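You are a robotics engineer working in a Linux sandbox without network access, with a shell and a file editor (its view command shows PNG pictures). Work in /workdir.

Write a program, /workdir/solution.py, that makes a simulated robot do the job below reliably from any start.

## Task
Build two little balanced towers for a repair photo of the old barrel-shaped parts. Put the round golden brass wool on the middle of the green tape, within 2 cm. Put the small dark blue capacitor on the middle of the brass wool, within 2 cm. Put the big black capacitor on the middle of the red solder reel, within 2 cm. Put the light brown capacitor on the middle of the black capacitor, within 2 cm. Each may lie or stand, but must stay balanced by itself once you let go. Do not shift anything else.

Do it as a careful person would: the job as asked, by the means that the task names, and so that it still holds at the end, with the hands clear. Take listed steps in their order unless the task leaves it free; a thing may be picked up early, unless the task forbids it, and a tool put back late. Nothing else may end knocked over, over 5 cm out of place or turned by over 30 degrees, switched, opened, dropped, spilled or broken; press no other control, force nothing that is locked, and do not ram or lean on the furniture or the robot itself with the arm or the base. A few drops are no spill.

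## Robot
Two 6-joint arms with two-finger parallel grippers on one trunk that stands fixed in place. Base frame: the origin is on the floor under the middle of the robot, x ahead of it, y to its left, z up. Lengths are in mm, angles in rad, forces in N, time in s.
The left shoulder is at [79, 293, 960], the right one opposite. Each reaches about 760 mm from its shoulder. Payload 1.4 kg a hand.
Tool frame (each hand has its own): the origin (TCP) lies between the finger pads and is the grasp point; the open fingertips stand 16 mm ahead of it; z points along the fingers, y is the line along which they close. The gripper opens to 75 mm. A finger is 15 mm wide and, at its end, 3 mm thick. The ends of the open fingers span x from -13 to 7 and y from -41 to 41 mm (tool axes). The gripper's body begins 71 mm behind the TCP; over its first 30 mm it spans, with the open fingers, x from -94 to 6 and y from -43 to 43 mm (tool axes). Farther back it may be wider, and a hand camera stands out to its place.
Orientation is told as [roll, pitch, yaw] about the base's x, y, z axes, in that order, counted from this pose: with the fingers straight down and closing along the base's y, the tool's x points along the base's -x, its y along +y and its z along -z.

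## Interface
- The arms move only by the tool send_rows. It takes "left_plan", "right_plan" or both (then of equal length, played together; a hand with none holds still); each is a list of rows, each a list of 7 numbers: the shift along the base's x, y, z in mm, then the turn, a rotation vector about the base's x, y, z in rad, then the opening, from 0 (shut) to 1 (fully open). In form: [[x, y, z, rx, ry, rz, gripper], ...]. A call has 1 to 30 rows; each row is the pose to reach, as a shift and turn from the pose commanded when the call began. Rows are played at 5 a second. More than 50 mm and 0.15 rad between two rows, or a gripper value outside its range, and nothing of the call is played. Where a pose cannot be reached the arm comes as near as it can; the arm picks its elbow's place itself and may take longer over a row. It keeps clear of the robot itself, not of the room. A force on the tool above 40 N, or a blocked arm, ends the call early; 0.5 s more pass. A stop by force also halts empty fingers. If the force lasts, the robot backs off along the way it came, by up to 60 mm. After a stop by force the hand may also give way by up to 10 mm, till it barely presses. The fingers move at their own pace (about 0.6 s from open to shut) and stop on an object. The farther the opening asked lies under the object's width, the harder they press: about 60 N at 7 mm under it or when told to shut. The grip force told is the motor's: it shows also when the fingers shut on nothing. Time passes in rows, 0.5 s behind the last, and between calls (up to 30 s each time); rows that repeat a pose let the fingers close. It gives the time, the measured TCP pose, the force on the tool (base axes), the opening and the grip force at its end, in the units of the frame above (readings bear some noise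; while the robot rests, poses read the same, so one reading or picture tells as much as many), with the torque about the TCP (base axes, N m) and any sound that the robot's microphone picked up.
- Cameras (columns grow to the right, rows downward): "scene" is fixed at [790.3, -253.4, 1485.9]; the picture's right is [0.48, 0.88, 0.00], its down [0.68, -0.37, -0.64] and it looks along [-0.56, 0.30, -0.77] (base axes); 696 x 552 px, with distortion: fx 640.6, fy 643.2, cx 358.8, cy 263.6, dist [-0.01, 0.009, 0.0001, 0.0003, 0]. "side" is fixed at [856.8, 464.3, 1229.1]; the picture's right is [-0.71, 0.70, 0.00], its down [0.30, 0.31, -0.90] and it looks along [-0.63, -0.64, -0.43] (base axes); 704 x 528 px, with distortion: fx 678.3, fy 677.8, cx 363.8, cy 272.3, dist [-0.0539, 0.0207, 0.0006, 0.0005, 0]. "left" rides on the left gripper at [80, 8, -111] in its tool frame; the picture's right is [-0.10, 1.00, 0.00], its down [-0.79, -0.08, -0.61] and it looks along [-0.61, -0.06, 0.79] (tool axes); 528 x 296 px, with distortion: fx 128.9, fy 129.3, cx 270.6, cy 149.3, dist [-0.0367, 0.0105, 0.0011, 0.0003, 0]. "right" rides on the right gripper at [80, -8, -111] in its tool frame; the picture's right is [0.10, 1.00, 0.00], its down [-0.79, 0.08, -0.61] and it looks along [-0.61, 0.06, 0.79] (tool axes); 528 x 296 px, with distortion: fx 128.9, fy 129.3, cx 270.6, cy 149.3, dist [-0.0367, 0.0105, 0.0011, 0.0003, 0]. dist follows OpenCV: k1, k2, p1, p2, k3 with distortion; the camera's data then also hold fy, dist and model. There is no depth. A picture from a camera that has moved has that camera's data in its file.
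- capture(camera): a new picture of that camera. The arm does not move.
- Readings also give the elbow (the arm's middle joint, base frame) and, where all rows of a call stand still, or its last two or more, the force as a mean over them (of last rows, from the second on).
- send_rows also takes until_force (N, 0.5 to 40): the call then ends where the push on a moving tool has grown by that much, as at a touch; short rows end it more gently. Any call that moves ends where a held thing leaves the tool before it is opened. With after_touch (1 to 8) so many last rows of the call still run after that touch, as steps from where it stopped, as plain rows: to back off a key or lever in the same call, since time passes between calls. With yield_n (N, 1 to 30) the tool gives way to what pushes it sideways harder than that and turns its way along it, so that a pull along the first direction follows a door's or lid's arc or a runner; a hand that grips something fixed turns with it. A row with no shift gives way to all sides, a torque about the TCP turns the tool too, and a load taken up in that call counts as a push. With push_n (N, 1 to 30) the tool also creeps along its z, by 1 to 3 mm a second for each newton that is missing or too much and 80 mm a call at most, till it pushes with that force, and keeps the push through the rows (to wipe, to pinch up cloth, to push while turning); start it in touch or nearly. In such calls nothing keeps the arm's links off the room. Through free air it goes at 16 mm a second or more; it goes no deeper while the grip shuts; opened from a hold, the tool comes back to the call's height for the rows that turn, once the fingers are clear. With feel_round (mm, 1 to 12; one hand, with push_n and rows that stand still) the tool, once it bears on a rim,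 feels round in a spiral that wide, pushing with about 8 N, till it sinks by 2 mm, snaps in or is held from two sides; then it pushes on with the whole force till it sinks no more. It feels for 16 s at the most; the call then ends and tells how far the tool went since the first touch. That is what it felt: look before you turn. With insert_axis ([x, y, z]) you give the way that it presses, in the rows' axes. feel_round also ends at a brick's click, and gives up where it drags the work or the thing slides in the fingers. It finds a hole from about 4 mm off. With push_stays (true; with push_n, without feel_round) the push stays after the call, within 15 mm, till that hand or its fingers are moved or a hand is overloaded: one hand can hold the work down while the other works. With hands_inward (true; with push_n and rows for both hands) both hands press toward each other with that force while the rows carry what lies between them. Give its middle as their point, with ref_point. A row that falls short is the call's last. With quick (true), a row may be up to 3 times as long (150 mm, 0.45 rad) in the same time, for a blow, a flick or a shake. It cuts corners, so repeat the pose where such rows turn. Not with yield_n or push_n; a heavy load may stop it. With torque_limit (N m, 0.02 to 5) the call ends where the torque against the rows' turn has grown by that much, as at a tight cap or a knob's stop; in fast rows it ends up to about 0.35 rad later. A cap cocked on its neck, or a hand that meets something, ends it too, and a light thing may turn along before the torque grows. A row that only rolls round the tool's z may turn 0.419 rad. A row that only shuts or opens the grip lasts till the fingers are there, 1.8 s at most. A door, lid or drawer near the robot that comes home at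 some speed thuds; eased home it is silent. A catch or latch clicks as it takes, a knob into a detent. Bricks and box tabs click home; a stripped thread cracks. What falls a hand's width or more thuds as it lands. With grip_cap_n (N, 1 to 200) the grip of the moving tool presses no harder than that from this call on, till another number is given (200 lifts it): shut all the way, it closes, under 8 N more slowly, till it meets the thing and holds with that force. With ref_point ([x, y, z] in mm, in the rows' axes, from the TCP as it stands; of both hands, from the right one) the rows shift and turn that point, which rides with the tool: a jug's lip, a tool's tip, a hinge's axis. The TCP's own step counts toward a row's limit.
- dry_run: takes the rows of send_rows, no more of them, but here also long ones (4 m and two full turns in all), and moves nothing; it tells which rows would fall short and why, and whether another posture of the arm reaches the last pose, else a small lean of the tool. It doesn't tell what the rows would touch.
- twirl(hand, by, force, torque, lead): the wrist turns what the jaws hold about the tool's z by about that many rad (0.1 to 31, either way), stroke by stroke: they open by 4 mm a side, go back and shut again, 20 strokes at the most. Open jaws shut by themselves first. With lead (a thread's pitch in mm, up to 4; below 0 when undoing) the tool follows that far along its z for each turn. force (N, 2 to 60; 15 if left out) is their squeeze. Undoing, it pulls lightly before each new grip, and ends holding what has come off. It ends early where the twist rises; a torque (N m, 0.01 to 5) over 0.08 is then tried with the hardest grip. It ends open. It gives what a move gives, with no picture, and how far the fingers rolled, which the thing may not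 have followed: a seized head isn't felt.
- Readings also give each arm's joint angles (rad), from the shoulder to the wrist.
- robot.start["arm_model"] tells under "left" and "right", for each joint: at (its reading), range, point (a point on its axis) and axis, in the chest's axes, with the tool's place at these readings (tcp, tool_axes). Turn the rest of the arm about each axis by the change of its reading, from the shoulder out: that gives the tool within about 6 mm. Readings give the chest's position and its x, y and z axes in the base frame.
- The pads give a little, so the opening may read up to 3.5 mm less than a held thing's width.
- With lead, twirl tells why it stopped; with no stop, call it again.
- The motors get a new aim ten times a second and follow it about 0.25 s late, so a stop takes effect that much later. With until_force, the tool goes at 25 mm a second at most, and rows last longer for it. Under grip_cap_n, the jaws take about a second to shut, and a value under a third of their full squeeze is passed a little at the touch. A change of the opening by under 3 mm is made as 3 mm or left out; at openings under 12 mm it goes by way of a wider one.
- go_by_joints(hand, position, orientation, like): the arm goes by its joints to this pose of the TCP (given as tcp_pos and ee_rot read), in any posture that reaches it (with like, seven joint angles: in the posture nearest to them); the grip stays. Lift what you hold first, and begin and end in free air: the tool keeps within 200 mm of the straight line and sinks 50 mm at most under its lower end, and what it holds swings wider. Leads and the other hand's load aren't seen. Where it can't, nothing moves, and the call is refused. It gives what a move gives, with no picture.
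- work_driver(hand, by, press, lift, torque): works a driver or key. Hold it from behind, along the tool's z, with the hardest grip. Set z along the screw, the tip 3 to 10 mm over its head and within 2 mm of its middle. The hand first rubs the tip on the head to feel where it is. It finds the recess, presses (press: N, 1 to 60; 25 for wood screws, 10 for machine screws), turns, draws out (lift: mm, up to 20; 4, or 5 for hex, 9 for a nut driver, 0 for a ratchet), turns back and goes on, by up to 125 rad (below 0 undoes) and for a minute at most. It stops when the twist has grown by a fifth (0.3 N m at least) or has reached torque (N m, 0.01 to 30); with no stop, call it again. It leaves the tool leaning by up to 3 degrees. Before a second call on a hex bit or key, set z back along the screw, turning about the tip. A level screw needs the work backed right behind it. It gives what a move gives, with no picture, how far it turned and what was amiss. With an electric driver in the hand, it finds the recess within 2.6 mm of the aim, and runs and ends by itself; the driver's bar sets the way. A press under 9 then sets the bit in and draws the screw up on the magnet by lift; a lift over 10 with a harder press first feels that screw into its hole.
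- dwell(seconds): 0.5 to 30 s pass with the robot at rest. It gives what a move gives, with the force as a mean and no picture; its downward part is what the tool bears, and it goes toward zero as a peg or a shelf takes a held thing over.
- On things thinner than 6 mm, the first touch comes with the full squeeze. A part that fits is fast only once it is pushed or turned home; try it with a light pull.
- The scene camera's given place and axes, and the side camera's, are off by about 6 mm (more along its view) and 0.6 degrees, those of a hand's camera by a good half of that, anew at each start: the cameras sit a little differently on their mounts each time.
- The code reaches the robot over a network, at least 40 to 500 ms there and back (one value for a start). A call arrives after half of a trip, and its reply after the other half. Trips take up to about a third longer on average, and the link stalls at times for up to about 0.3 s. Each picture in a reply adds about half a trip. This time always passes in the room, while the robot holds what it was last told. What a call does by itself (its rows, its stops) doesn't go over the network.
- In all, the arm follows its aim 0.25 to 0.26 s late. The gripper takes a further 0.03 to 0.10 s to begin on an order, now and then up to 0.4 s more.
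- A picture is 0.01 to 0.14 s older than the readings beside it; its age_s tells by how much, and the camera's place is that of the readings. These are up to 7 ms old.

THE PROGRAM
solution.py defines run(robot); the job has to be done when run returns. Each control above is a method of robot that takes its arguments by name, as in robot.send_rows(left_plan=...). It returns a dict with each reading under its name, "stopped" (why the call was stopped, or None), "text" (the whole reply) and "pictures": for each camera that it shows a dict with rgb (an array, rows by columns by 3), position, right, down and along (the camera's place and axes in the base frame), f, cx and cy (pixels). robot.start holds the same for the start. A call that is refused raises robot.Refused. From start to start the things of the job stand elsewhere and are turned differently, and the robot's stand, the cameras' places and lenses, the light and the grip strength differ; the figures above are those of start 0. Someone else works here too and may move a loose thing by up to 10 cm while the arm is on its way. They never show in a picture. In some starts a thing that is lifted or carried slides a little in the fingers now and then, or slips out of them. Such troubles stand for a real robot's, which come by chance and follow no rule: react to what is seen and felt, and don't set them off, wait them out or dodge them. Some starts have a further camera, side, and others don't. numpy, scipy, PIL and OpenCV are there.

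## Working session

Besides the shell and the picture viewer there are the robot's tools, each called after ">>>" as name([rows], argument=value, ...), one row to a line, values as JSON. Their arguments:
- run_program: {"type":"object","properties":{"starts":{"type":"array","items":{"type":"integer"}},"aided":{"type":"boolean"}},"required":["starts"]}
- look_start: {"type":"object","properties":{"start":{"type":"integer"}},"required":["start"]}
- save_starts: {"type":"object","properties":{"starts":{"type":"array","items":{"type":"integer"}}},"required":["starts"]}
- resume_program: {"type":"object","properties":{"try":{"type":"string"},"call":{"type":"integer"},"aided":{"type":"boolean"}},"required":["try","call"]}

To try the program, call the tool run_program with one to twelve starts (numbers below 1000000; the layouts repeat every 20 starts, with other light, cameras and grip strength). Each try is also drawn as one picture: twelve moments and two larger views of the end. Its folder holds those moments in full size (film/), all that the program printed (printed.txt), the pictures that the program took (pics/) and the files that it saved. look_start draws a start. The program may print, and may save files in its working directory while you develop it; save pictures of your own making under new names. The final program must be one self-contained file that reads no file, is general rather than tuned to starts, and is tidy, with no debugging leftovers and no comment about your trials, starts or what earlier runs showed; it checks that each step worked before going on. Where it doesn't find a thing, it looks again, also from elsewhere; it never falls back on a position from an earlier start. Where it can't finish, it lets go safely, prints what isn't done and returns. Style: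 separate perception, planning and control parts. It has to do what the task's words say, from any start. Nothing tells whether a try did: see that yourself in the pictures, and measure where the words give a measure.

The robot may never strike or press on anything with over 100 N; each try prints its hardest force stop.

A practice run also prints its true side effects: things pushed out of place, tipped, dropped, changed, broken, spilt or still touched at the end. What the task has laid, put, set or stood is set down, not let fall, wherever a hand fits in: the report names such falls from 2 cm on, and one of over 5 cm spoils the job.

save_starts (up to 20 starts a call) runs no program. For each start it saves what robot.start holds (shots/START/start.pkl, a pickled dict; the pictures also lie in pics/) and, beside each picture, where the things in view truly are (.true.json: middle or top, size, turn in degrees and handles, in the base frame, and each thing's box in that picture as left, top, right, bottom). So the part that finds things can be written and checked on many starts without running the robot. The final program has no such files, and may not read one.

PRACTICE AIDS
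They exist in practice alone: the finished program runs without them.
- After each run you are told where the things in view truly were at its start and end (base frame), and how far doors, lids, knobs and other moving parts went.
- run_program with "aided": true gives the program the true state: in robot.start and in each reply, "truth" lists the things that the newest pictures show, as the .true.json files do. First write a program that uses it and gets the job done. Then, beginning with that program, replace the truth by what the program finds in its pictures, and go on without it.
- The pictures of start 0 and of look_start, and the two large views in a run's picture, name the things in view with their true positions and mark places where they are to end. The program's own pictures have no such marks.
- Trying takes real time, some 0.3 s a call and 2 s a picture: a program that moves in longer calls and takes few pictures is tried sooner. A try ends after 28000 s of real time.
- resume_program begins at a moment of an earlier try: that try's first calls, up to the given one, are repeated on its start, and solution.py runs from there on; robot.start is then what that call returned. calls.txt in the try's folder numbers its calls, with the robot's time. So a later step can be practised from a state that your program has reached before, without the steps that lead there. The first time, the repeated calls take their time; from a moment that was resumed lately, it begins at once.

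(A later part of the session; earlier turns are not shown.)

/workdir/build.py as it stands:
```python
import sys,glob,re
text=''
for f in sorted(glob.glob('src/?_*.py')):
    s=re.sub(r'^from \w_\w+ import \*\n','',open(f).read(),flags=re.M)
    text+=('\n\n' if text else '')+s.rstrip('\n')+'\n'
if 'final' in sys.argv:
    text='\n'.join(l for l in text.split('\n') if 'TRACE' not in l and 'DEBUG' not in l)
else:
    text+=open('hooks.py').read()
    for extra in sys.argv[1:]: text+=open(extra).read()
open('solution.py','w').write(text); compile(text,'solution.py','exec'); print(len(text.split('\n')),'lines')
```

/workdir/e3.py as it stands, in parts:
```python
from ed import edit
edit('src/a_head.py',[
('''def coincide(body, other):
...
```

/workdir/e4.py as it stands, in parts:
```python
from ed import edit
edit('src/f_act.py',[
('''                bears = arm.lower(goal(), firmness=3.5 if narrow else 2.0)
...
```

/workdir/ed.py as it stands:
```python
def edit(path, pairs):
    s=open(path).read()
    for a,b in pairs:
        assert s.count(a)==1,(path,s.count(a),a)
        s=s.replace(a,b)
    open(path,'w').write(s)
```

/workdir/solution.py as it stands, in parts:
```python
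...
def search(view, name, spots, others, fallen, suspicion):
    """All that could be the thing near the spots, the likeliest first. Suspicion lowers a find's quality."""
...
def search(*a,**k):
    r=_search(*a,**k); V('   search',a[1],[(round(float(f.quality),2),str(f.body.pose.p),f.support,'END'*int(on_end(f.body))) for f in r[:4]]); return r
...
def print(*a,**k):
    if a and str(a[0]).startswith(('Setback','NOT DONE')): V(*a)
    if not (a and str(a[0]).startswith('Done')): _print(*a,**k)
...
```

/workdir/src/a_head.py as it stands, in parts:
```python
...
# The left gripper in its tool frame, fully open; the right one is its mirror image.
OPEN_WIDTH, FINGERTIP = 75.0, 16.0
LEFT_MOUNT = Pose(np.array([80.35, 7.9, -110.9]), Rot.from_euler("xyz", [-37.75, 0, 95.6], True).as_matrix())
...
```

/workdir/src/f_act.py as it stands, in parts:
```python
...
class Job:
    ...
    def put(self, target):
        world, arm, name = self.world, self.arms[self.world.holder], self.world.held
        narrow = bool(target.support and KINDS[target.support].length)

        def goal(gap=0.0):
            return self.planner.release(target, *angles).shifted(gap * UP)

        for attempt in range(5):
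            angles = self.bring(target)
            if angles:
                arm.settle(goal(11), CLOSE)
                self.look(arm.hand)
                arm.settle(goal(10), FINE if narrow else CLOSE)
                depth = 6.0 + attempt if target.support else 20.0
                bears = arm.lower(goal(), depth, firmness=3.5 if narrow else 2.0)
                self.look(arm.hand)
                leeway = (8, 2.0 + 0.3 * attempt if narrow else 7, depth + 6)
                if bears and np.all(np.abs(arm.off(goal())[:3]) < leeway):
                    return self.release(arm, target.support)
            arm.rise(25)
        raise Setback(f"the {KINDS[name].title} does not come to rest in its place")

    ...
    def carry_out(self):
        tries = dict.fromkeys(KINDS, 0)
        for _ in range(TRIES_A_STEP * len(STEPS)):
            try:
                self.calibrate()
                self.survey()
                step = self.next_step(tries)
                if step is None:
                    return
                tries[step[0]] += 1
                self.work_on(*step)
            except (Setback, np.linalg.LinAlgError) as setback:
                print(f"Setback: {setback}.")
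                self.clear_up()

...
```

>>> run_program(starts=[33,35,36,37], aided=true)

```text
start 33: the program ran to its end; ended at 548 s after 228 calls; force stops 0; side effects: none; picture: runs/025_start33/film.png
truly, at the start (base frame, mm): brass wool middle [389.0, -91.0, 794.0], turned 77.0 degrees; insulating tape middle [571.0, -207.0, 789.0], turned -125.0 degrees; dark blue capacitor middle [494.0, 83.0, 788.0], turned -155.0 degrees; big black capacitor middle [432.0, 93.0, 791.0], turned 20.0 degrees; reel of solder wire middle [575.0, 0.0, 794.0], turned -91.0 degrees; bulged brown capacitor middle [365.0, 23.0, 789.0], turned -87.0 degrees; pliers middle [647.0, 211.0, 788.0], turned -106.0 degrees; white penlight cell middle [648.0, -32.0, 787.0], turned -138.0 degrees; green penlight cell middle [640.0, 30.0, 787.0], turned -66.0 degrees; green timing board middle [680.0, -210.0, 785.0], turned -90.0 degrees; cement resistor middle [650.0, -320.0, 784.0], turned -20.0 degrees
truly, at the end (base frame, mm): brass wool middle [572.0, -209.0, 813.0], turned 52.0 degrees; insulating tape middle [571.0, -207.0, 789.0], turned -125.0 degrees; dark blue capacitor middle [575.0, -210.0, 836.0], turned -171.0 degrees; big black capacitor middle [569.0, 11.0, 819.0], turned -30.0 degrees; reel of solder wire middle [575.0, 0.0, 794.0], turned -91.0 degrees; bulged brown capacitor middle [568.0, 13.0, 839.0], turned -30.0 degrees; dusting brush middle [637.0, 440.0, 788.0], turned -89.0 degrees; sponge middle [610.0, 640.0, 796.0]; cement resistor middle [650.0, -320.0, 784.0], turned -20.0 degrees
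truly, parts that move: soldering station switch turns from -12 (shut) to 12 (open) degrees: -12 at the start, -12 to -12 on the way, -12 at the end; flux remover spray trigger turns from 0 (shut) to 20 (open) degrees: -0 at the start, -0 to -0 on the way, -0 at the end; desk fan speed dial turns from 0 (shut) to 120 (open) degrees: 0 at the start, 0 to 0 on the way, 0 at the end; temperature dial turns from -120 (shut) to 120 (open) degrees: -120 at the start, -120 to -120 on the way, -120 at the end; desk fan vanes turns from 0 (shut) to 180 (open) degrees: 0 at the start, 0 to 0 on the way, 0 at the end
  after survey {'reel': (None, True, '[567.7  10.6 794. ]', 0, 'err 15'), 'brown': (None, True, '[365.  23. 789.]', 0, 'err 18'), 'black': (None, True, '[433.9  93.7 791. ]', 0, 'err 18'), 'blue': (None, True, '[492.5  82.3 788. ]', 0, 'err 16')}
   recover wool right True [ 400.  -139.8  793.5] None roll -52 true [ 401.  -144.   791.7]
Setback: the brass wool has been moved.
INJECT slip wool [ 523.5 -185.2  864.4] call 27
   let go wool  held [-6.5 -0.  14.2] call 27
Setback: the brass wool slipped out of the fingers.
   recover wool scene True [ 482.2 -155.9  793.5] None roll -57 true [ 483.  -160.   791.7]
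INJECT slip blue [ 554.5 -150.9  883.7] call 82
   let go blue  held [-1.7 -0.  12.1] call 82
Setback: the dark blue capacitor slipped out of the fingers.
   recover blue scene True [551.7 -97.5 790.5] None roll 0 true [ 552.4 -101.4  788. ]
INJECT slip black [487.   60.5 846.8] call 135
   let go black  held [0.4 0.  7.3] call 135
Setback: the big black capacitor slipped out of the fingers.
   recover black scene True [441.7  90.  792.8] None roll -45 true [448.9  79.5 791. ]
INJECT slip brown [477.1  23.4 866.8] call 189
   let go brown  held [-1.8 -0.  10.5] call 189
Setback: the light brown capacitor slipped out of the fingers.
   recover brown scene True [421.4  17.  790. ] None roll 45 true [425.  11. 789.]

start 35: the program ran to its end; ended at 506 s after 225 calls; force stops 0; side effects: none; picture: runs/025_start35/film.png
truly, at the start (base frame, mm): brass wool middle [513.0, -159.0, 794.0], turned 93.0 degrees; insulating tape middle [558.0, -70.0, 789.0], turned 123.0 degrees; dark blue capacitor middle [390.0, 115.0, 788.0], turned 67.0 degrees; big black capacitor middle [406.0, -68.0, 791.0], turned -43.0 degrees; reel of solder wire middle [550.0, 117.0, 794.0], turned 95.0 degrees; bulged brown capacitor middle [421.0, 8.0, 789.0], turned -118.0 degrees; green penlight cell middle [640.0, 80.0, 787.0], turned -66.0 degrees; white penlight cell middle [648.0, 18.0, 787.0], turned -138.0 degrees; pliers middle [647.0, 261.0, 788.0], turned -106.0 degrees; test socket switch middle [370.0, -750.0, 690.0], turned to 12.0 degrees (shut -12.0, open 12.0)
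truly, at the end (base frame, mm): brass wool middle [555.0, -71.0, 813.0], turned 104.0 degrees; insulating tape middle [558.0, -70.0, 789.0], turned 123.0 degrees; dark blue capacitor middle [550.0, -73.0, 836.0], turned 31.0 degrees; big black capacitor middle [561.0, 109.0, 819.0], turned -20.0 degrees; reel of solder wire middle [550.0, 117.0, 794.0], turned 95.0 degrees; bulged brown capacitor middle [559.0, 110.0, 839.0], turned -19.0 degrees; dusting brush middle [637.0, 490.0, 788.0], turned -89.0 degrees
truly, parts that move: test socket switch turns from -12 (shut) to 12 (open) degrees: 12 at the start, 12 to 12 on the way, 12 at the end; soldering station switch turns from -12 (shut) to 12 (open) degrees: -12 at the start, -12 to -12 on the way, -12 at the end; temperature dial turns from -120 (shut) to 120 (open) degrees: -120 at the start, -120 to -120 on the way, -120 at the end; flux remover spray trigger turns from 0 (shut) to 20 (open) degrees: -0 at the start, -0 to -0 on the way, -0 at the end; desk fan speed dial turns from 0 (shut) to 120 (open) degrees: 0 at the start, 0 to 0 on the way, 0 at the end; desk fan vanes turns from 0 (shut) to 180 (open) degrees: 0 at the start, 0 to 0 on the way, 0 at the end
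INJECT slip wool [538.4 -87.7 884.5] call 21
   let go wool  held [-2.2  0.   9.1] call 21
Setback: the brass wool slipped out of the fingers.
   recover wool scene True [ 524.9 -142.6  793.9] None roll -142 true [ 524.  -146.   791.7]
INJECT slip blue [502.6 -12.3 882.5] call 74
   let go blue  held [ 0.3 -0.  14. ] call 74
Setback: the dark blue capacitor slipped out of the fingers.
   recover blue scene True [475.7  33.3 792.2] None roll -0 true [479.1  25.3 788. ]
INJECT slip black [475.2  -6.3 850.6] call 129
   let go black  held [ 0.5 -0.   7.8] call 129
Setback: the big black capacitor slipped out of the fingers.
   recover black scene True [430.  -38.9 795.4] None roll 0 true [433.6 -48.3 791. ]
INJECT slip brown [519.1  84.1 877.4] call 184
   let go brown  held [ 0.6  0.  10.5] call 184
Setback: the light brown capacitor slipped out of the fingers.
   recover brown scene True [492.8  71.3 792.7] None roll -0 true [496.  64. 789.]

start 36: the program ran to its end; ended at 493 s after 223 calls; force stops 0; side effects: none; picture: runs/025_start36/film.png
truly, at the start (base frame, mm): brass wool middle [498.0, 4.0, 794.0], turned 55.0 degrees; insulating tape middle [491.0, -100.0, 789.0], turned 12.0 degrees; dark blue capacitor middle [333.0, 68.0, 788.0], turned -88.0 degrees; big black capacitor middle [348.0, 153.0, 791.0], turned 96.0 degrees; reel of solder wire middle [437.0, 210.0, 794.0], turned 85.0 degrees; bulged brown capacitor middle [466.0, 73.0, 789.0], turned -55.0 degrees; green penlight cell middle [590.0, 130.0, 787.0], turned -66.0 degrees; pliers middle [597.0, 311.0, 788.0], turned -106.0 degrees; white penlight cell middle [598.0, 68.0, 787.0], turned -138.0 degrees; spare cord plug middle [475.0, -704.0, 787.0], turned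 -90.0 degrees; flux brush middle [685.0, 300.0, 788.0], turned -77.0 degrees; cement resistor middle [600.0, -220.0, 784.0], turned -20.0 degrees; cross screwdriver middle [675.0, 85.0, 795.0], turned -107.0 degrees; brass spring middle [357.0, -802.0, 805.0], turned 118.0 degrees; soldering iron cord middle [663.0, -371.0, 786.0]; rosin stick middle [386.0, -799.0, 808.0], turned -92.0 degrees
truly, at the end (base frame, mm): brass wool middle [490.0, -101.0, 813.0], turned 21.0 degrees; insulating tape middle [491.0, -100.0, 789.0], turned 12.0 degrees; dark blue capacitor middle [489.0, -103.0, 836.0], turned -159.0 degrees; big black capacitor middle [440.0, 201.0, 819.0], turned 169.0 degrees; reel of solder wire middle [437.0, 210.0, 794.0], turned 85.0 degrees; bulged brown capacitor middle [435.0, 202.0, 839.0], turned -11.0 degrees; dusting brush middle [587.0, 540.0, 788.0], turned -89.0 degrees; pliers middle [597.0, 311.0, 788.0], turned -106.0 degrees; spare cord plug middle [475.0, -704.0, 787.0], turned -90.0 degrees; brass spring middle [357.0, -802.0, 805.0], turned 118.0 degrees; rosin stick middle [386.0, -799.0, 808.0], turned -92.0 degrees; black parts tin middle [392.0, -801.0, 791.0], turned -90.0 degrees
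truly, parts that move: desk fan speed dial turns from 0 (shut) to 120 (open) degrees: 0 at the start, 0 to 0 on the way, 0 at the end; soldering station switch turns from -12 (shut) to 12 (open) degrees: -12 at the start, -12 to -12 on the way, -12 at the end; flux remover spray trigger turns from 0 (shut) to 20 (open) degrees: -0 at the start, -0 to -0 on the way, -0 at the end; desk fan vanes turns from 0 (shut) to 180 (open) degrees: 0 at the start, 0 to 0 on the way, 0 at the end
  after survey {'black': (None, True, '[347.8 155.  791. ]', 0, 'err 18'), 'blue': (None, True, '[333.1  66.3 788. ]', 0, 'err 15')}
INJECT slip wool [477.  -86.6 870.8] call 22
   let go wool  held [-5.5  0.  13. ] call 22
Setback: the brass wool slipped out of the fingers.
   recover wool scene True [493.8 -39.9 791.6] None roll -121 true [493.  -36.  791.7]
INJECT slip blue [465.8 -85.9 876.6] call 76
   let go blue  held [-4.3 -0.  11.7] call 76
Setback: the dark blue capacitor slipped out of the fingers.
   recover blue scene True [438.3 -44.  787.8] None roll 0 true [438.8 -43.2 788. ]
INJECT slip black [406.7 184.2 854.6] call 129
   let go black  held [-2.3  0.   9. ] call 129
Setback: the big black capacitor slipped out of the fingers.
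   recover black scene True [385.4 168.8 790.2] None roll -0 true [386.7 170.5 791. ]
INJECT slip brown [443.3 157.2 865.2] call 181
   let go brown  held [-1.4  0.  10.3] call 181
Setback: the light brown capacitor slipped out of the fingers.
   recover brown scene True [457.6 105.4 787.8] None roll 45 true [460. 105. 789.]

start 37: the program ran to its end; ended at 453 s after 224 calls; force stops 0; side effects: none; picture: runs/025_start37/film.png
truly, at the start (base frame, mm): brass wool middle [462.0, -71.0, 794.0], turned 147.0 degrees; insulating tape middle [606.0, -180.0, 789.0], turned -69.0 degrees; dark blue capacitor middle [418.0, -13.0, 788.0], turned -15.0 degrees; big black capacitor middle [432.0, 51.0, 791.0], turned -101.0 degrees; reel of solder wire middle [576.0, 65.0, 794.0], turned -25.0 degrees; bulged brown capacitor middle [433.0, 98.0, 789.0], turned -178.0 degrees; green penlight cell middle [690.0, 30.0, 787.0], turned -66.0 degrees; pliers middle [697.0, 211.0, 788.0], turned -106.0 degrees
truly, at the end (base frame, mm): brass wool middle [605.0, -181.0, 813.0], turned 131.0 degrees; insulating tape middle [606.0, -180.0, 789.0], turned -69.0 degrees; dark blue capacitor middle [605.0, -183.0, 836.0], turned 10.0 degrees; big black capacitor middle [561.0, 64.0, 819.0], turned -29.0 degrees; reel of solder wire middle [576.0, 65.0, 794.0], turned -25.0 degrees; bulged brown capacitor middle [561.0, 66.0, 839.0], turned 151.0 degrees
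truly, parts that move: soldering station switch turns from -12 (shut) to 12 (open) degrees: -12 at the start, -12 to -12 on the way, -12 at the end; flux remover spray trigger turns from 0 (shut) to 20 (open) degrees: -0 at the start, -0 to -0 on the way, -0 at the end; temperature dial turns from -120 (shut) to 120 (open) degrees: -120 at the start, -120 to -120 on the way, -120 at the end; desk fan speed dial turns from 0 (shut) to 120 (open) degrees: 0 at the start, 0 to 0 on the way, 0 at the end; desk fan vanes turns from 0 (shut) to 180 (open) degrees: 0 at the start, 0 to 0 on the way, 0 at the end
  after survey {'tape': (None, True, '[ 606.  -180.   789.5]', 0, 'err 20'), 'reel': (None, True, '[563.3  62.6 794. ]', 0, 'err 25'), 'wool': (None, True, '[462.  -71.  791.7]', 0, 'err 21'), 'brown': (None, True, '[433.  98. 789.]', 0, 'err 26'), 'black': (None, True, '[431.6  49.  791. ]', 0, 'err 24'), 'blue': (None, True, '[419.6 -13.4 788. ]', 0, 'err 22')}
INJECT slip wool [ 516.1 -116.8  874.7] call 20
   let go wool  held [-7.9  0.  13.2] call 20
Setback: the brass wool slipped out of the fingers.
  after survey {'reel': (None, True, '[563.3  62.6 794. ]', 0, 'err 17'), 'wool': (None, True, '[510.  -93.  791.7]', 0, 'err 15'), 'brown': (None, True, '[433.  98. 789.]', 0, 'err 19'), 'black': (None, True, '[431.6  49.  791. ]', 0, 'err 17'), 'blue': (None, True, '[419.6 -13.4 788. ]', 0, 'err 15')}
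INJECT slip blue [ 572.9 -170.7  882.2] call 72
   let go blue  held [-1.1  0.  12.5] call 72
Setback: the dark blue capacitor slipped out of the fingers.
   recover blue scene True [ 551.6 -131.3  784.7] None roll -0 true [ 551.7 -122.9  788. ]
INJECT slip black [511.7  61.8 853.1] call 129
   let go black  held [-0.3  0.   7. ] call 129
Setback: the big black capacitor slipped out of the fingers.
   recover black scene True [471.9  43.7 787.6] None roll 0 true [469.5  50.1 791. ]
INJECT slip brown [503.6  88.5 860.9] call 183
   let go brown  held [ 3.2 -0.   9. ] call 183
Setback: the light brown capacitor slipped out of the fingers.
   recover brown scene True [453.8  88.4 784.7] None roll -45 true [448.  90. 789.]
```

```bash
cd /workdir && python3 - <<'E'
from ed import edit
edit('src/f_act.py',[("except (Setback, np.linalg.LinAlgError) as setback:","except (Setback, np.linalg.LinAlgError, cv2.error) as setback:")])
E
python3 build.py final && python3 - <<'E'
import ast,re,collections
src=open('solution.py').read(); t=ast.parse(src)
words=collections.Counter(re.findall(r'[A-Za-z_]\w*',src))
defs=set()
for n in ast.walk(t):
    if isinstance(n,(ast.FunctionDef,ast.ClassDef)): defs.add(n.name)
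    if isinstance(n,ast.Name) and isinstance(n.ctx,ast.Store): defs.add(n.id)
    if isinstance(n,ast.Attribute) and isinstance(n.ctx,ast.Store): defs.add(n.attr)
    if isinstance(n,ast.alias): defs.add(n.asname or n.name)
print('used once:',[d for d in defs if words[d]==1])
for f in ast.walk(t):
    if isinstance(f,ast.FunctionDef):
        st={n.id for n in ast.walk(f) if isinstance(n,ast.Name) and isinstance(n.ctx,ast.Store)}|{a.arg for a in f.args.args}
        ld={n.id for n in ast.walk(f) if isinstance(n,ast.Name) and isinstance(n.ctx,ast.Load)}
        u=st-ld-{'_','self'}
        if u: print(f.name,u)
print([ (i+1,l) for i,l in enumerate(src.split('\n')) if len(l)>120 or re.search(r'open\(|truth|pickle|trial|start \d',l)])
print(re.findall(r'\n\n\n\n+',src), repr(src[-60:]))
E
grep -n "#" solution.py | grep -v "=====" | cut -c1-150; grep -n -B3 -A3 "^def reversed_body" solution.py
```

```text
1646 lines
used once: ['__matmul__', 'FINGERTIP']
put {'world'}
[]
[] 'robot)\n    job.begin()\n    job.carry_out()\n    job.report()\n'
16:# Geometry: poses, the things of the job and the gripper
95:# A thing is a few cylinders along its own z. The colours serve only to find it.
164:# The left gripper in its tool frame, fully open; the right one is its mirror image.
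167:# Its straight edges: the finger they ride on (0: the body), then both ends.
182:# Balls that cover the shut hand: the finger they ride on, centre and radius.
257:# Perception: pictures, and matching the things' shapes to them
571:# Perception: searching for a thing
574:# Only first guesses: the height of the bench is measured, and the hand cameras look beyond the area.
578:# A thing against the mat, as logarithms: its tint (red and blue over green), the leeway of that and
579:# how much brighter it is at most. Then how many times steeper than the mat's grain its outline is.
737:# Perception: keeping track of hands and things
743:# How far a thing may have crept, unseen, before a hand comes to it.
809:    # ---- where things are
856:    # ---- what pictures tell
892:        # Shadows falsify a thing's apparent size and turn more than its place.
1020:# Planning: which hand, which grasp, which way
1029:# Where a thing is to go: onto a support or a place on the bench, at one of some headings with their costs.
1089:        # The arm moves finest sideways, and a thing on a barrel has least room sideways.
1255:# Control: moving one arm
1260:# How far friction lets each joint trail its command.
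1391:# Control: the job
1433:    # ---- looking
1491:    # ---- handling
668-    return score * np.exp(-0.5 * np.sum(np.square(errors))) * min(outline / sharpness, 1)
669-
670-
671:def reversed_body(body):
672-    return Body(body.name, Pose(body.pose.p, turn(UP, np.pi) @ body.pose.R @ turn(UP, -2 * roll_of(body.pose))))
673-
674-
```

```bash
cd /workdir && python3 - <<'E'
from ed import edit
edit('src/a_head.py',[("OPEN_WIDTH, FINGERTIP = 75.0, 16.0","OPEN_WIDTH = 75.0")])
edit('src/f_act.py',[("        world, arm, name = self.world, self.arms[self.world.holder], self.world.held\n","        arm, name = self.arms[self.world.holder], self.world.held\n")])
E
python3 build.py final && cp solution.py old/solution_026.py
```

```text
1646 lines
```

>>> run_program(starts=[206,207,208,209,210,211,212,213,214,215,216,217])

```text
start 206: the program ran to its end; ended at 266 s after 138 calls; force stops 0; side effects: none; picture: runs/026_start206/film.png
truly, at the start (base frame, mm): brass wool middle [505.0, -189.0, 794.0], turned 87.0 degrees; insulating tape middle [598.0, -92.0, 789.0], turned -90.0 degrees; dark blue capacitor middle [512.0, -26.0, 788.0], turned -79.0 degrees; big black capacitor middle [570.0, 98.0, 791.0], turned 166.0 degrees; reel of solder wire middle [573.0, -1.0, 794.0], turned -93.0 degrees; bulged brown capacitor middle [502.0, -91.0, 789.0], turned -146.0 degrees; green penlight cell middle [690.0, 30.0, 787.0], turned -66.0 degrees; pliers middle [697.0, 211.0, 788.0], turned -106.0 degrees
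truly, at the end (base frame, mm): brass wool middle [599.0, -92.0, 813.0], turned 98.0 degrees; insulating tape middle [598.0, -92.0, 789.0], turned -90.0 degrees; dark blue capacitor middle [600.0, -93.0, 836.0], turned -160.0 degrees; big black capacitor middle [565.0, 11.0, 819.0], turned -170.0 degrees; reel of solder wire middle [573.0, -1.0, 794.0], turned -93.0 degrees; bulged brown capacitor middle [564.0, 10.0, 839.0], turned -171.0 degrees
truly, parts that move: desk fan speed dial turns from 0 (shut) to 120 (open) degrees: 0 at the start, 0 to 0 on the way, 0 at the end; soldering station switch turns from -12 (shut) to 12 (open) degrees: -12 at the start, -12 to -12 on the way, -12 at the end; flux remover spray trigger turns from 0 (shut) to 20 (open) degrees: -0 at the start, -0 to -0 on the way, -0 at the end; desk fan vanes turns from 0 (shut) to 180 (open) degrees: 0 at the start, 0 to 0 on the way, 0 at the end
Done: the brass wool on the middle of the green tape.
Done: the dark blue capacitor on the middle of the brass wool.
Done: the big black capacitor on the middle of the red reel.
Done: the light brown capacitor on the middle of the big black capacitor.

start 207: the program ran to its end; ended at 254 s after 138 calls; force stops 0; side effects: none; picture: runs/026_start207/film.png
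truly, at the start (base frame, mm): brass wool middle [444.0, -186.0, 794.0], turned -20.0 degrees; insulating tape middle [539.0, -57.0, 789.0], turned -84.0 degrees; dark blue capacitor middle [567.0, -129.0, 788.0], turned -99.0 degrees; big black capacitor middle [504.0, 24.0, 791.0], turned 106.0 degrees; reel of solder wire middle [582.0, 58.0, 794.0], turned -2.0 degrees; bulged brown capacitor middle [448.0, -114.0, 789.0], turned -62.0 degrees; test socket switch middle [420.0, -750.0, 690.0], turned to 12.0 degrees (shut -12.0, open 12.0)
truly, at the end (base frame, mm): brass wool middle [540.0, -52.0, 813.0], turned -8.0 degrees; insulating tape middle [539.0, -57.0, 789.0], turned -84.0 degrees; dark blue capacitor middle [542.0, -53.0, 836.0], turned -152.0 degrees; big black capacitor middle [571.0, 52.0, 819.0], turned 151.0 degrees; reel of solder wire middle [582.0, 58.0, 794.0], turned -2.0 degrees; bulged brown capacitor middle [569.0, 54.0, 839.0], turned -29.0 degrees
truly, parts that move: test socket switch turns from -12 (shut) to 12 (open) degrees: 12 at the start, 12 to 12 on the way, 12 at the end; desk fan speed dial turns from 0 (shut) to 120 (open) degrees: 0 at the start, 0 to 0 on the way, 0 at the end; soldering station switch turns from -12 (shut) to 12 (open) degrees: -12 at the start, -12 to -12 on the way, -12 at the end; temperature dial turns from -120 (shut) to 120 (open) degrees: -120 at the start, -120 to -120 on the way, -120 at the end; flux remover spray trigger turns from 0 (shut) to 20 (open) degrees: -0 at the start, -0 to -0 on the way, -0 at the end; desk fan vanes turns from 0 (shut) to 180 (open) degrees: 0 at the start, 0 to 0 on the way, 0 at the end
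Done: the brass wool on the middle of the green tape.
Done: the dark blue capacitor on the middle of the brass wool.
Done: the big black capacitor on the middle of the red reel.
Done: the light brown capacitor on the middle of the big black capacitor.

start 208: the program ran to its end; ended at 259 s after 139 calls; force stops 0; side effects: none; picture: runs/026_start208/film.png
truly, at the start (base frame, mm): brass wool middle [425.0, -102.0, 794.0], turned -144.0 degrees; insulating tape middle [462.0, -202.0, 789.0], turned -23.0 degrees; dark blue capacitor middle [507.0, 75.0, 788.0], turned -28.0 degrees; big black capacitor middle [489.0, 152.0, 791.0], turned -112.0 degrees; reel of solder wire middle [540.0, -26.0, 794.0], turned -102.0 degrees; bulged brown capacitor middle [426.0, -38.0, 789.0], turned -8.0 degrees; green penlight cell middle [640.0, 30.0, 787.0], turned -66.0 degrees; pliers middle [647.0, 211.0, 788.0], turned -106.0 degrees; white penlight cell middle [648.0, -32.0, 787.0], turned -138.0 degrees; green timing board middle [680.0, -210.0, 785.0], turned -90.0 degrees; cement resistor middle [650.0, -320.0, 784.0], turned -20.0 degrees
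truly, at the end (base frame, mm): brass wool middle [459.0, -205.0, 813.0], turned -164.0 degrees; insulating tape middle [462.0, -202.0, 789.0], turned -23.0 degrees; dark blue capacitor middle [459.0, -204.0, 836.0], turned -50.0 degrees; big black capacitor middle [535.0, -15.0, 819.0], turned 150.0 degrees; reel of solder wire middle [540.0, -26.0, 794.0], turned -102.0 degrees; bulged brown capacitor middle [534.0, -13.0, 839.0], turned -31.0 degrees; cement resistor middle [650.0, -320.0, 784.0], turned -20.0 degrees
truly, parts that move: soldering station switch turns from -12 (shut) to 12 (open) degrees: -12 at the start, -12 to -12 on the way, -12 at the end; desk fan speed dial turns from 0 (shut) to 120 (open) degrees: 0 at the start, 0 to 0 on the way, 0 at the end; desk fan vanes turns from 0 (shut) to 180 (open) degrees: 0 at the start, 0 to 0 on the way, 0 at the end
Done: the brass wool on the middle of the green tape.
Done: the dark blue capacitor on the middle of the brass wool.
Done: the big black capacitor on the middle of the red reel.
Done: the light brown capacitor on the middle of the big black capacitor.

start 209: the program ran to its end; ended at 228 s after 132 calls; force stops 0; side effects: none; picture: runs/026_start209/film.png
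truly, at the start (base frame, mm): brass wool middle [469.0, -185.0, 794.0], turned -54.0 degrees; insulating tape middle [513.0, -61.0, 789.0], turned -92.0 degrees; dark blue capacitor middle [489.0, 126.0, 788.0], turned 136.0 degrees; big black capacitor middle [465.0, 180.0, 791.0], turned 5.0 degrees; reel of solder wire middle [541.0, 49.0, 794.0], turned -68.0 degrees; bulged brown capacitor middle [379.0, 159.0, 789.0], turned -84.0 degrees; pliers middle [647.0, 261.0, 788.0], turned -106.0 degrees; green penlight cell middle [640.0, 80.0, 787.0], turned -66.0 degrees; white penlight cell middle [648.0, 18.0, 787.0], turned -138.0 degrees; dusting brush middle [637.0, 490.0, 788.0], turned -89.0 degrees; flux brush middle [735.0, 250.0, 788.0], turned -77.0 degrees
truly, at the end (base frame, mm): brass wool middle [509.0, -63.0, 813.0], turned -43.0 degrees; insulating tape middle [513.0, -61.0, 789.0], turned -92.0 degrees; dark blue capacitor middle [507.0, -63.0, 836.0], turned 140.0 degrees; big black capacitor middle [527.0, 58.0, 819.0], turned -30.0 degrees; reel of solder wire middle [541.0, 50.0, 794.0], turned -69.0 degrees; bulged brown capacitor middle [526.0, 58.0, 839.0], turned -31.0 degrees
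truly, parts that move: test socket switch turns from -12 (shut) to 12 (open) degrees: 12 at the start, 12 to 12 on the way, 12 at the end; soldering station switch turns from -12 (shut) to 12 (open) degrees: -12 at the start, -12 to -12 on the way, -12 at the end; desk fan speed dial turns from 0 (shut) to 120 (open) degrees: 0 at the start, 0 to 0 on the way, 0 at the end; desk fan vanes turns from 0 (shut) to 180 (open) degrees: 0 at the start, 0 to 0 on the way, 0 at the end
Done: the brass wool on the middle of the green tape.
Done: the dark blue capacitor on the middle of the brass wool.
Done: the big black capacitor on the middle of the red reel.
Done: the light brown capacitor on the middle of the big black capacitor.

start 210: the program ran to its end; ended at 240 s after 142 calls; force stops 0; side effects: none; picture: runs/026_start210/film.png
truly, at the start (base frame, mm): brass wool middle [446.0, -247.0, 794.0], turned 83.0 degrees; insulating tape middle [586.0, -163.0, 789.0], turned 117.0 degrees; dark blue capacitor middle [504.0, -71.0, 788.0], turned 172.0 degrees; big black capacitor middle [570.0, 72.0, 791.0], turned -143.0 degrees; reel of solder wire middle [602.0, 0.0, 794.0], turned -90.0 degrees; bulged brown capacitor middle [466.0, 91.0, 789.0], turned 22.0 degrees; green penlight cell middle [690.0, 30.0, 787.0], turned -66.0 degrees; pliers middle [697.0, 211.0, 788.0], turned -106.0 degrees; white penlight cell middle [698.0, -32.0, 787.0], turned -138.0 degrees
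truly, at the end (base frame, mm): brass wool middle [588.0, -163.0, 813.0], turned 82.0 degrees; insulating tape middle [586.0, -163.0, 789.0], turned 117.0 degrees; dark blue capacitor middle [590.0, -164.0, 836.0], turned -170.0 degrees; big black capacitor middle [596.0, 11.0, 819.0], turned -151.0 degrees; reel of solder wire middle [602.0, 0.0, 794.0], turned -90.0 degrees; bulged brown capacitor middle [593.0, 9.0, 839.0], turned 29.0 degrees
truly, parts that move: flux remover spray trigger turns from 0 (shut) to 20 (open) degrees: -0 at the start, -0 to -0 on the way, -0 at the end; soldering station switch turns from -12 (shut) to 12 (open) degrees: -12 at the start, -12 to -12 on the way, -12 at the end; desk fan speed dial turns from 0 (shut) to 120 (open) degrees: 0 at the start, 0 to 0 on the way, 0 at the end; desk fan vanes turns from 0 (shut) to 180 (open) degrees: 0 at the start, 0 to 0 on the way, 0 at the end
Done: the brass wool on the middle of the green tape.
Done: the dark blue capacitor on the middle of the brass wool.
Done: the big black capacitor on the middle of the red reel.
Done: the light brown capacitor on the middle of the big black capacitor.

start 211: the program ran to its end; ended at 272 s after 138 calls; force stops 0; side effects: none; picture: runs/026_start211/film.png
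truly, at the start (base frame, mm): brass wool middle [471.0, -113.0, 794.0], turned -65.0 degrees; insulating tape middle [517.0, -27.0, 789.0], turned 86.0 degrees; dark blue capacitor middle [449.0, -35.0, 788.0], turned 128.0 degrees; big black capacitor middle [462.0, 232.0, 791.0], turned -52.0 degrees; reel of solder wire middle [547.0, 121.0, 794.0], turned -110.0 degrees; bulged brown capacitor middle [438.0, 149.0, 789.0], turned 82.0 degrees; green penlight cell middle [640.0, 130.0, 787.0], turned -66.0 degrees; white penlight cell middle [648.0, 68.0, 787.0], turned -138.0 degrees; pliers middle [647.0, 311.0, 788.0], turned -106.0 degrees; cross screwdriver middle [725.0, 85.0, 795.0], turned -107.0 degrees; test socket switch middle [370.0, -700.0, 690.0], turned to 12.0 degrees (shut -12.0, open 12.0); spare cord plug middle [525.0, -704.0, 787.0], turned -90.0 degrees; flux brush middle [735.0, 300.0, 788.0], turned -77.0 degrees; brass spring middle [407.0, -802.0, 805.0], turned 118.0 degrees
truly, at the end (base frame, mm): brass wool middle [513.0, -30.0, 813.0], turned -55.0 degrees; insulating tape middle [517.0, -27.0, 789.0], turned 86.0 degrees; dark blue capacitor middle [513.0, -32.0, 836.0], turned -151.0 degrees; big black capacitor middle [542.0, 134.0, 819.0], turned -21.0 degrees; reel of solder wire middle [547.0, 122.0, 794.0], turned -110.0 degrees; bulged brown capacitor middle [540.0, 135.0, 839.0], turned 160.0 degrees; spare cord plug middle [525.0, -704.0, 787.0], turned -90.0 degrees; brass spring middle [407.0, -802.0, 805.0], turned 118.0 degrees; dusting brush middle [637.0, 540.0, 788.0], turned -89.0 degrees; rosin stick middle [436.0, -799.0, 808.0], turned -92.0 degrees; pliers middle [647.0, 311.0, 788.0], turned -106.0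 degrees
truly, parts that move: test socket switch turns from -12 (shut) to 12 (open) degrees: 12 at the start, 12 to 12 on the way, 12 at the end; soldering station switch turns from -12 (shut) to 12 (open) degrees: -12 at the start, -12 to -12 on the way, -12 at the end; desk fan speed dial turns from 0 (shut) to 120 (open) degrees: 0 at the start, 0 to 0 on the way, 0 at the end; top drawer chest drawer slides from 0 (shut) to 315 (open) mm: 0 at the start, 0 to 0 on the way, 0 at the end; desk fan vanes turns from 0 (shut) to 180 (open) degrees: 0 at the start, 0 to 0 on the way, 0 at the end
Done: the brass wool on the middle of the green tape.
Done: the dark blue capacitor on the middle of the brass wool.
Done: the big black capacitor on the middle of the red reel.
Done: the light brown capacitor on the middle of the big black capacitor.

start 212: the program ran to its end; ended at 274 s after 143 calls; force stops 0; side effects: none; picture: runs/026_start212/film.png
truly, at the start (base frame, mm): brass wool middle [321.0, -59.0, 794.0], turned -89.0 degrees; insulating tape middle [501.0, -85.0, 789.0], turned -6.0 degrees; dark blue capacitor middle [362.0, 94.0, 788.0], turned 18.0 degrees; big black capacitor middle [342.0, 188.0, 791.0], turned 92.0 degrees; reel of solder wire middle [484.0, 37.0, 794.0], turned 101.0 degrees; bulged brown capacitor middle [382.0, 139.0, 789.0], turned 65.0 degrees; pliers middle [597.0, 261.0, 788.0], turned -106.0 degrees; green penlight cell middle [590.0, 80.0, 787.0], turned -66.0 degrees; white penlight cell middle [598.0, 18.0, 787.0], turned -138.0 degrees; flux brush middle [685.0, 250.0, 788.0], turned -77.0 degrees; dusting brush middle [587.0, 490.0, 788.0], turned -89.0 degrees; green timing board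 middle [630.0, -160.0, 785.0], turned -90.0 degrees
truly, at the end (base frame, mm): brass wool middle [501.0, -86.0, 813.0], turned -99.0 degrees; insulating tape middle [501.0, -85.0, 789.0], turned -6.0 degrees; dark blue capacitor middle [505.0, -86.0, 836.0], turned 30.0 degrees; big black capacitor middle [495.0, 28.0, 819.0], turned 150.0 degrees; reel of solder wire middle [484.0, 37.0, 794.0], turned 101.0 degrees; bulged brown capacitor middle [491.0, 31.0, 839.0], turned -30.0 degrees; dusting brush middle [587.0, 490.0, 788.0], turned -89.0 degrees; pliers middle [597.0, 261.0, 788.0], turned -106.0 degrees; cement resistor middle [600.0, -270.0, 784.0], turned -20.0 degrees; sponge middle [560.0, 690.0, 796.0]; spare cord plug middle [475.0, -754.0, 787.0], turned -90.0 degrees; soldering iron cord middle [663.0, -421.0, 786.0]; test socket switch middle [320.0, -750.0, 690.0], turned to 12.0 degrees (shut -12.0, open 12.0)
truly, parts that move: test socket switch turns from -12 (shut) to 12 (open) degrees: 12 at the start, 12 to 12 on the way, 12 at the end; desk fan speed dial turns from 0 (shut) to 120 (open) degrees: 0 at the start, 0 to 0 on the way, 0 at the end; desk fan vanes turns from 0 (shut) to 180 (open) degrees: 0 at the start, 0 to 0 on the way, 0 at the end
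Setback: the brass wool does not lie as it did.
Done: the brass wool on the middle of the green tape.
Done: the dark blue capacitor on the middle of the brass wool.
Done: the big black capacitor on the middle of the red reel.
Done: the light brown capacitor on the middle of the big black capacitor.

start 213: the program ran to its end; ended at 286 s after 140 calls; force stops 0; side effects: none; picture: runs/026_start213/film.png
truly, at the start (base frame, mm): brass wool middle [389.0, -91.0, 794.0], turned 77.0 degrees; insulating tape middle [571.0, -207.0, 789.0], turned -125.0 degrees; dark blue capacitor middle [494.0, 83.0, 788.0], turned -155.0 degrees; big black capacitor middle [432.0, 93.0, 791.0], turned 20.0 degrees; reel of solder wire middle [575.0, 0.0, 794.0], turned -91.0 degrees; bulged brown capacitor middle [365.0, 23.0, 789.0], turned -87.0 degrees; green penlight cell middle [640.0, 30.0, 787.0], turned -66.0 degrees; pliers middle [647.0, 211.0, 788.0], turned -106.0 degrees; white penlight cell middle [648.0, -32.0, 787.0], turned -138.0 degrees; green timing board middle [680.0, -210.0, 785.0], turned -90.0 degrees
truly, at the end (base frame, mm): brass wool middle [568.0, -209.0, 813.0], turned 57.0 degrees; insulating tape middle [571.0, -207.0, 789.0], turned -125.0 degrees; dark blue capacitor middle [567.0, -210.0, 836.0], turned -171.0 degrees; big black capacitor middle [569.0, 10.0, 819.0], turned -31.0 degrees; reel of solder wire middle [575.0, 0.0, 794.0], turned -90.0 degrees; bulged brown capacitor middle [566.0, 14.0, 839.0], turned -30.0 degrees
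truly, parts that move: soldering station switch turns from -12 (shut) to 12 (open) degrees: -12 at the start, -12 to -12 on the way, -12 at the end; flux remover spray trigger turns from 0 (shut) to 20 (open) degrees: -0 at the start, -0 to -0 on the way, -0 at the end; temperature dial turns from -120 (shut) to 120 (open) degrees: -120 at the start, -120 to -120 on the way, -120 at the end; desk fan speed dial turns from 0 (shut) to 120 (open) degrees: 0 at the start, 0 to 0 on the way, 0 at the end; desk fan vanes turns from 0 (shut) to 180 (open) degrees: 0 at the start, 0 to 0 on the way, 0 at the end
Done: the brass wool on the middle of the green tape.
Done: the dark blue capacitor on the middle of the brass wool.
Done: the big black capacitor on the middle of the red reel.
Done: the light brown capacitor on the middle of the big black capacitor.

start 214: the program ran to its end; ended at 234 s after 137 calls; force stops 0; side effects: none; picture: runs/026_start214/film.png
truly, at the start (base frame, mm): brass wool middle [450.0, 81.0, 794.0], turned -10.0 degrees; insulating tape middle [506.0, -53.0, 789.0], turned -1.0 degrees; dark blue capacitor middle [413.0, 26.0, 788.0], turned 178.0 degrees; big black capacitor middle [372.0, 218.0, 791.0], turned -174.0 degrees; reel of solder wire middle [548.0, 88.0, 794.0], turned 80.0 degrees; bulged brown capacitor middle [378.0, 78.0, 789.0], turned -12.0 degrees; green penlight cell middle [640.0, 130.0, 787.0], turned -66.0 degrees; white penlight cell middle [648.0, 68.0, 787.0], turned -138.0 degrees; pliers middle [647.0, 311.0, 788.0], turned -106.0 degrees; green timing board middle [680.0, -110.0, 785.0], turned -90.0 degrees
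truly, at the end (base frame, mm): brass wool middle [507.0, -53.0, 813.0], turned -29.0 degrees; insulating tape middle [506.0, -53.0, 789.0], turned -1.0 degrees; dark blue capacitor middle [509.0, -54.0, 836.0], turned -150.0 degrees; big black capacitor middle [553.0, 76.0, 819.0], turned 161.0 degrees; reel of solder wire middle [548.0, 87.0, 794.0], turned 80.0 degrees; bulged brown capacitor middle [554.0, 76.0, 839.0], turned -20.0 degrees; dusting brush middle [637.0, 540.0, 788.0], turned -89.0 degrees; spare cord plug middle [525.0, -704.0, 787.0], turned -90.0 degrees; brass spring middle [407.0, -802.0, 805.0], turned 118.0 degrees; pliers middle [647.0, 311.0, 788.0], turned -106.0 degrees; rosin stick middle [436.0, -799.0, 808.0], turned -92.0 degrees
truly, parts that move: test socket switch turns from -12 (shut) to 12 (open) degrees: 12 at the start, 12 to 12 on the way, 12 at the end; desk fan speed dial turns from 0 (shut) to 120 (open) degrees: 0 at the start, 0 to 0 on the way, 0 at the end; soldering station switch turns from -12 (shut) to 12 (open) degrees: -12 at the start, -12 to -12 on the way, -12 at the end; flux remover spray trigger turns from 0 (shut) to 20 (open) degrees: -0 at the start, -0 to -0 on the way, -0 at the end; desk fan vanes turns from 0 (shut) to 180 (open) degrees: 0 at the start, 0 to 0 on the way, 0 at the end
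Done: the brass wool on the middle of the green tape.
Done: the dark blue capacitor on the middle of the brass wool.
Done: the big black capacitor on the middle of the red reel.
Done: the light brown capacitor on the middle of the big black capacitor.

start 215: the program ran to its end; ended at 1300 s after 229 calls; force stops 0; side effects: none; picture: runs/026_start215/film.png
truly, at the start (base frame, mm): brass wool middle [513.0, -159.0, 794.0], turned 93.0 degrees; insulating tape middle [558.0, -70.0, 789.0], turned 123.0 degrees; dark blue capacitor middle [390.0, 115.0, 788.0], turned 67.0 degrees; big black capacitor middle [406.0, -68.0, 791.0], turned -43.0 degrees; reel of solder wire middle [550.0, 117.0, 794.0], turned 95.0 degrees; bulged brown capacitor middle [421.0, 8.0, 789.0], turned -118.0 degrees; green penlight cell middle [640.0, 80.0, 787.0], turned -66.0 degrees; white penlight cell middle [648.0, 18.0, 787.0], turned -138.0 degrees; pliers middle [647.0, 261.0, 788.0], turned -106.0 degrees; test socket switch middle [370.0, -750.0, 690.0], turned to 12.0 degrees (shut -12.0, open 12.0); spare cord plug middle [525.0, -754.0, 787.0], turned -90.0 degrees; brass spring middle [407.0, -852.0, 805.0], turned 118.0 degrees
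truly, at the end (base frame, mm): brass wool middle [558.0, -70.0, 813.0], turned 92.0 degrees; insulating tape middle [558.0, -70.0, 789.0], turned 123.0 degrees; dark blue capacitor middle [486.0, -109.0, 788.0], turned -158.0 degrees; big black capacitor middle [559.0, 109.0, 819.0], turned -20.0 degrees; reel of solder wire middle [550.0, 117.0, 794.0], turned 95.0 degrees; bulged brown capacitor middle [564.0, 108.0, 839.0], turned -20.0 degrees; dusting brush middle [637.0, 490.0, 788.0], turned -89.0 degrees
truly, parts that move: test socket switch turns from -12 (shut) to 12 (open) degrees: 12 at the start, 12 to 12 on the way, 12 at the end; soldering station switch turns from -12 (shut) to 12 (open) degrees: -12 at the start, -12 to -12 on the way, -12 at the end; temperature dial turns from -120 (shut) to 120 (open) degrees: -120 at the start, -120 to -120 on the way, -120 at the end; flux remover spray trigger turns from 0 (shut) to 20 (open) degrees: -0 at the start, -0 to -0 on the way, -0 at the end; desk fan speed dial turns from 0 (shut) to 120 (open) degrees: 0 at the start, 0 to 0 on the way, 0 at the end; desk fan vanes turns from 0 (shut) to 180 (open) degrees: 0 at the start, 0 to 0 on the way, 0 at the end
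Setback: the dark blue capacitor does not lie as it did.
Setback: the dark blue capacitor does not lie as it did.
Setback: the dark blue capacitor does not lie as it did.
Setback: the dark blue capacitor does not lie as it did.
Setback: the dark blue capacitor does not lie as it did.
Setback: the dark blue capacitor does not lie as it did.
Done: the brass wool on the middle of the green tape.
NOT DONE: the dark blue capacitor on the middle of the brass wool.
Done: the big black capacitor on the middle of the red reel.
Done: the light brown capacitor on the middle of the big black capacitor.

start 216: the program ran to its end; ended at 255 s after 135 calls; force stops 0; side effects: none; picture: runs/026_start216/film.png
truly, at the start (base frame, mm): brass wool middle [498.0, 4.0, 794.0], turned 55.0 degrees; insulating tape middle [491.0, -100.0, 789.0], turned 12.0 degrees; dark blue capacitor middle [333.0, 68.0, 788.0], turned -88.0 degrees; big black capacitor middle [348.0, 153.0, 791.0], turned 96.0 degrees; reel of solder wire middle [437.0, 210.0, 794.0], turned 85.0 degrees; bulged brown capacitor middle [466.0, 73.0, 789.0], turned -55.0 degrees; pliers middle [597.0, 311.0, 788.0], turned -106.0 degrees; green penlight cell middle [590.0, 130.0, 787.0], turned -66.0 degrees; white penlight cell middle [598.0, 68.0, 787.0], turned -138.0 degrees; cement resistor middle [600.0, -220.0, 784.0], turned -20.0 degrees; green timing board middle [630.0, -110.0, 785.0], turned -90.0 degrees; flux brush middle [685.0, 300.0, 788.0], turned -77.0 degrees; cross screwdriver middle [675.0, 85.0, 795.0], turned -107.0 degrees
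truly, at the end (base frame, mm): brass wool middle [488.0, -103.0, 813.0], turned 45.0 degrees; insulating tape middle [491.0, -100.0, 789.0], turned 12.0 degrees; dark blue capacitor middle [490.0, -104.0, 836.0], turned -159.0 degrees; big black capacitor middle [442.0, 195.0, 819.0], turned 171.0 degrees; reel of solder wire middle [436.0, 206.0, 794.0], turned 87.0 degrees; bulged brown capacitor middle [440.0, 197.0, 839.0], turned -8.0 degrees; dusting brush middle [587.0, 540.0, 788.0], turned -89.0 degrees; spare cord plug middle [475.0, -704.0, 787.0], turned -90.0 degrees; pliers middle [597.0, 311.0, 788.0], turned -106.0 degrees; brass spring middle [357.0, -802.0, 805.0], turned 118.0 degrees; rosin stick middle [386.0, -799.0, 808.0], turned -92.0 degrees; black parts tin middle [392.0, -801.0, 791.0], turned -90.0 degrees
truly, parts that move: test socket switch turns from -12 (shut) to 12 (open) degrees: 12 at the start, 12 to 12 on the way, 12 at the end; desk fan speed dial turns from 0 (shut) to 120 (open) degrees: 0 at the start, 0 to 0 on the way, 0 at the end; soldering station switch turns from -12 (shut) to 12 (open) degrees: -12 at the start, -12 to -12 on the way, -12 at the end; flux remover spray trigger turns from 0 (shut) to 20 (open) degrees: -0 at the start, -0 to -0 on the way, -0 at the end
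Done: the brass wool on the middle of the green tape.
Done: the dark blue capacitor on the middle of the brass wool.
Done: the big black capacitor on the middle of the red reel.
Done: the light brown capacitor on the middle of the big black capacitor.

start 217: the program ran to its end; ended at 278 s after 141 calls; force stops 0; side effects: none; picture: runs/026_start217/film.png
truly, at the start (base frame, mm): brass wool middle [462.0, -71.0, 794.0], turned 147.0 degrees; insulating tape middle [606.0, -180.0, 789.0], turned -69.0 degrees; dark blue capacitor middle [418.0, -13.0, 788.0], turned -15.0 degrees; big black capacitor middle [432.0, 51.0, 791.0], turned -101.0 degrees; reel of solder wire middle [576.0, 65.0, 794.0], turned -25.0 degrees; bulged brown capacitor middle [433.0, 98.0, 789.0], turned -178.0 degrees; green penlight cell middle [690.0, 30.0, 787.0], turned -66.0 degrees; pliers middle [697.0, 211.0, 788.0], turned -106.0 degrees
truly, at the end (base frame, mm): brass wool middle [606.0, -183.0, 813.0], turned 150.0 degrees; insulating tape middle [606.0, -180.0, 789.0], turned -69.0 degrees; dark blue capacitor middle [607.0, -183.0, 836.0], turned 10.0 degrees; big black capacitor middle [564.0, 61.0, 819.0], turned -29.0 degrees; reel of solder wire middle [576.0, 65.0, 794.0], turned -25.0 degrees; bulged brown capacitor middle [555.0, 67.0, 839.0], turned 150.0 degrees
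truly, parts that move: soldering station switch turns from -12 (shut) to 12 (open) degrees: -12 at the start, -12 to -12 on the way, -12 at the end; temperature dial turns from -120 (shut) to 120 (open) degrees: -120 at the start, -120 to -120 on the way, -120 at the end; desk fan speed dial turns from 0 (shut) to 120 (open) degrees: 0 at the start, 0 to 0 on the way, 0 at the end; desk fan vanes turns from 0 (shut) to 180 (open) degrees: 0 at the start, 0 to 0 on the way, 0 at the end
Setback: the brass wool does not lie as it did.
Done: the brass wool on the middle of the green tape.
Done: the dark blue capacitor on the middle of the brass wool.
Done: the big black capacitor on the middle of the red reel.
Done: the light brown capacitor on the middle of the big black capacitor.
```

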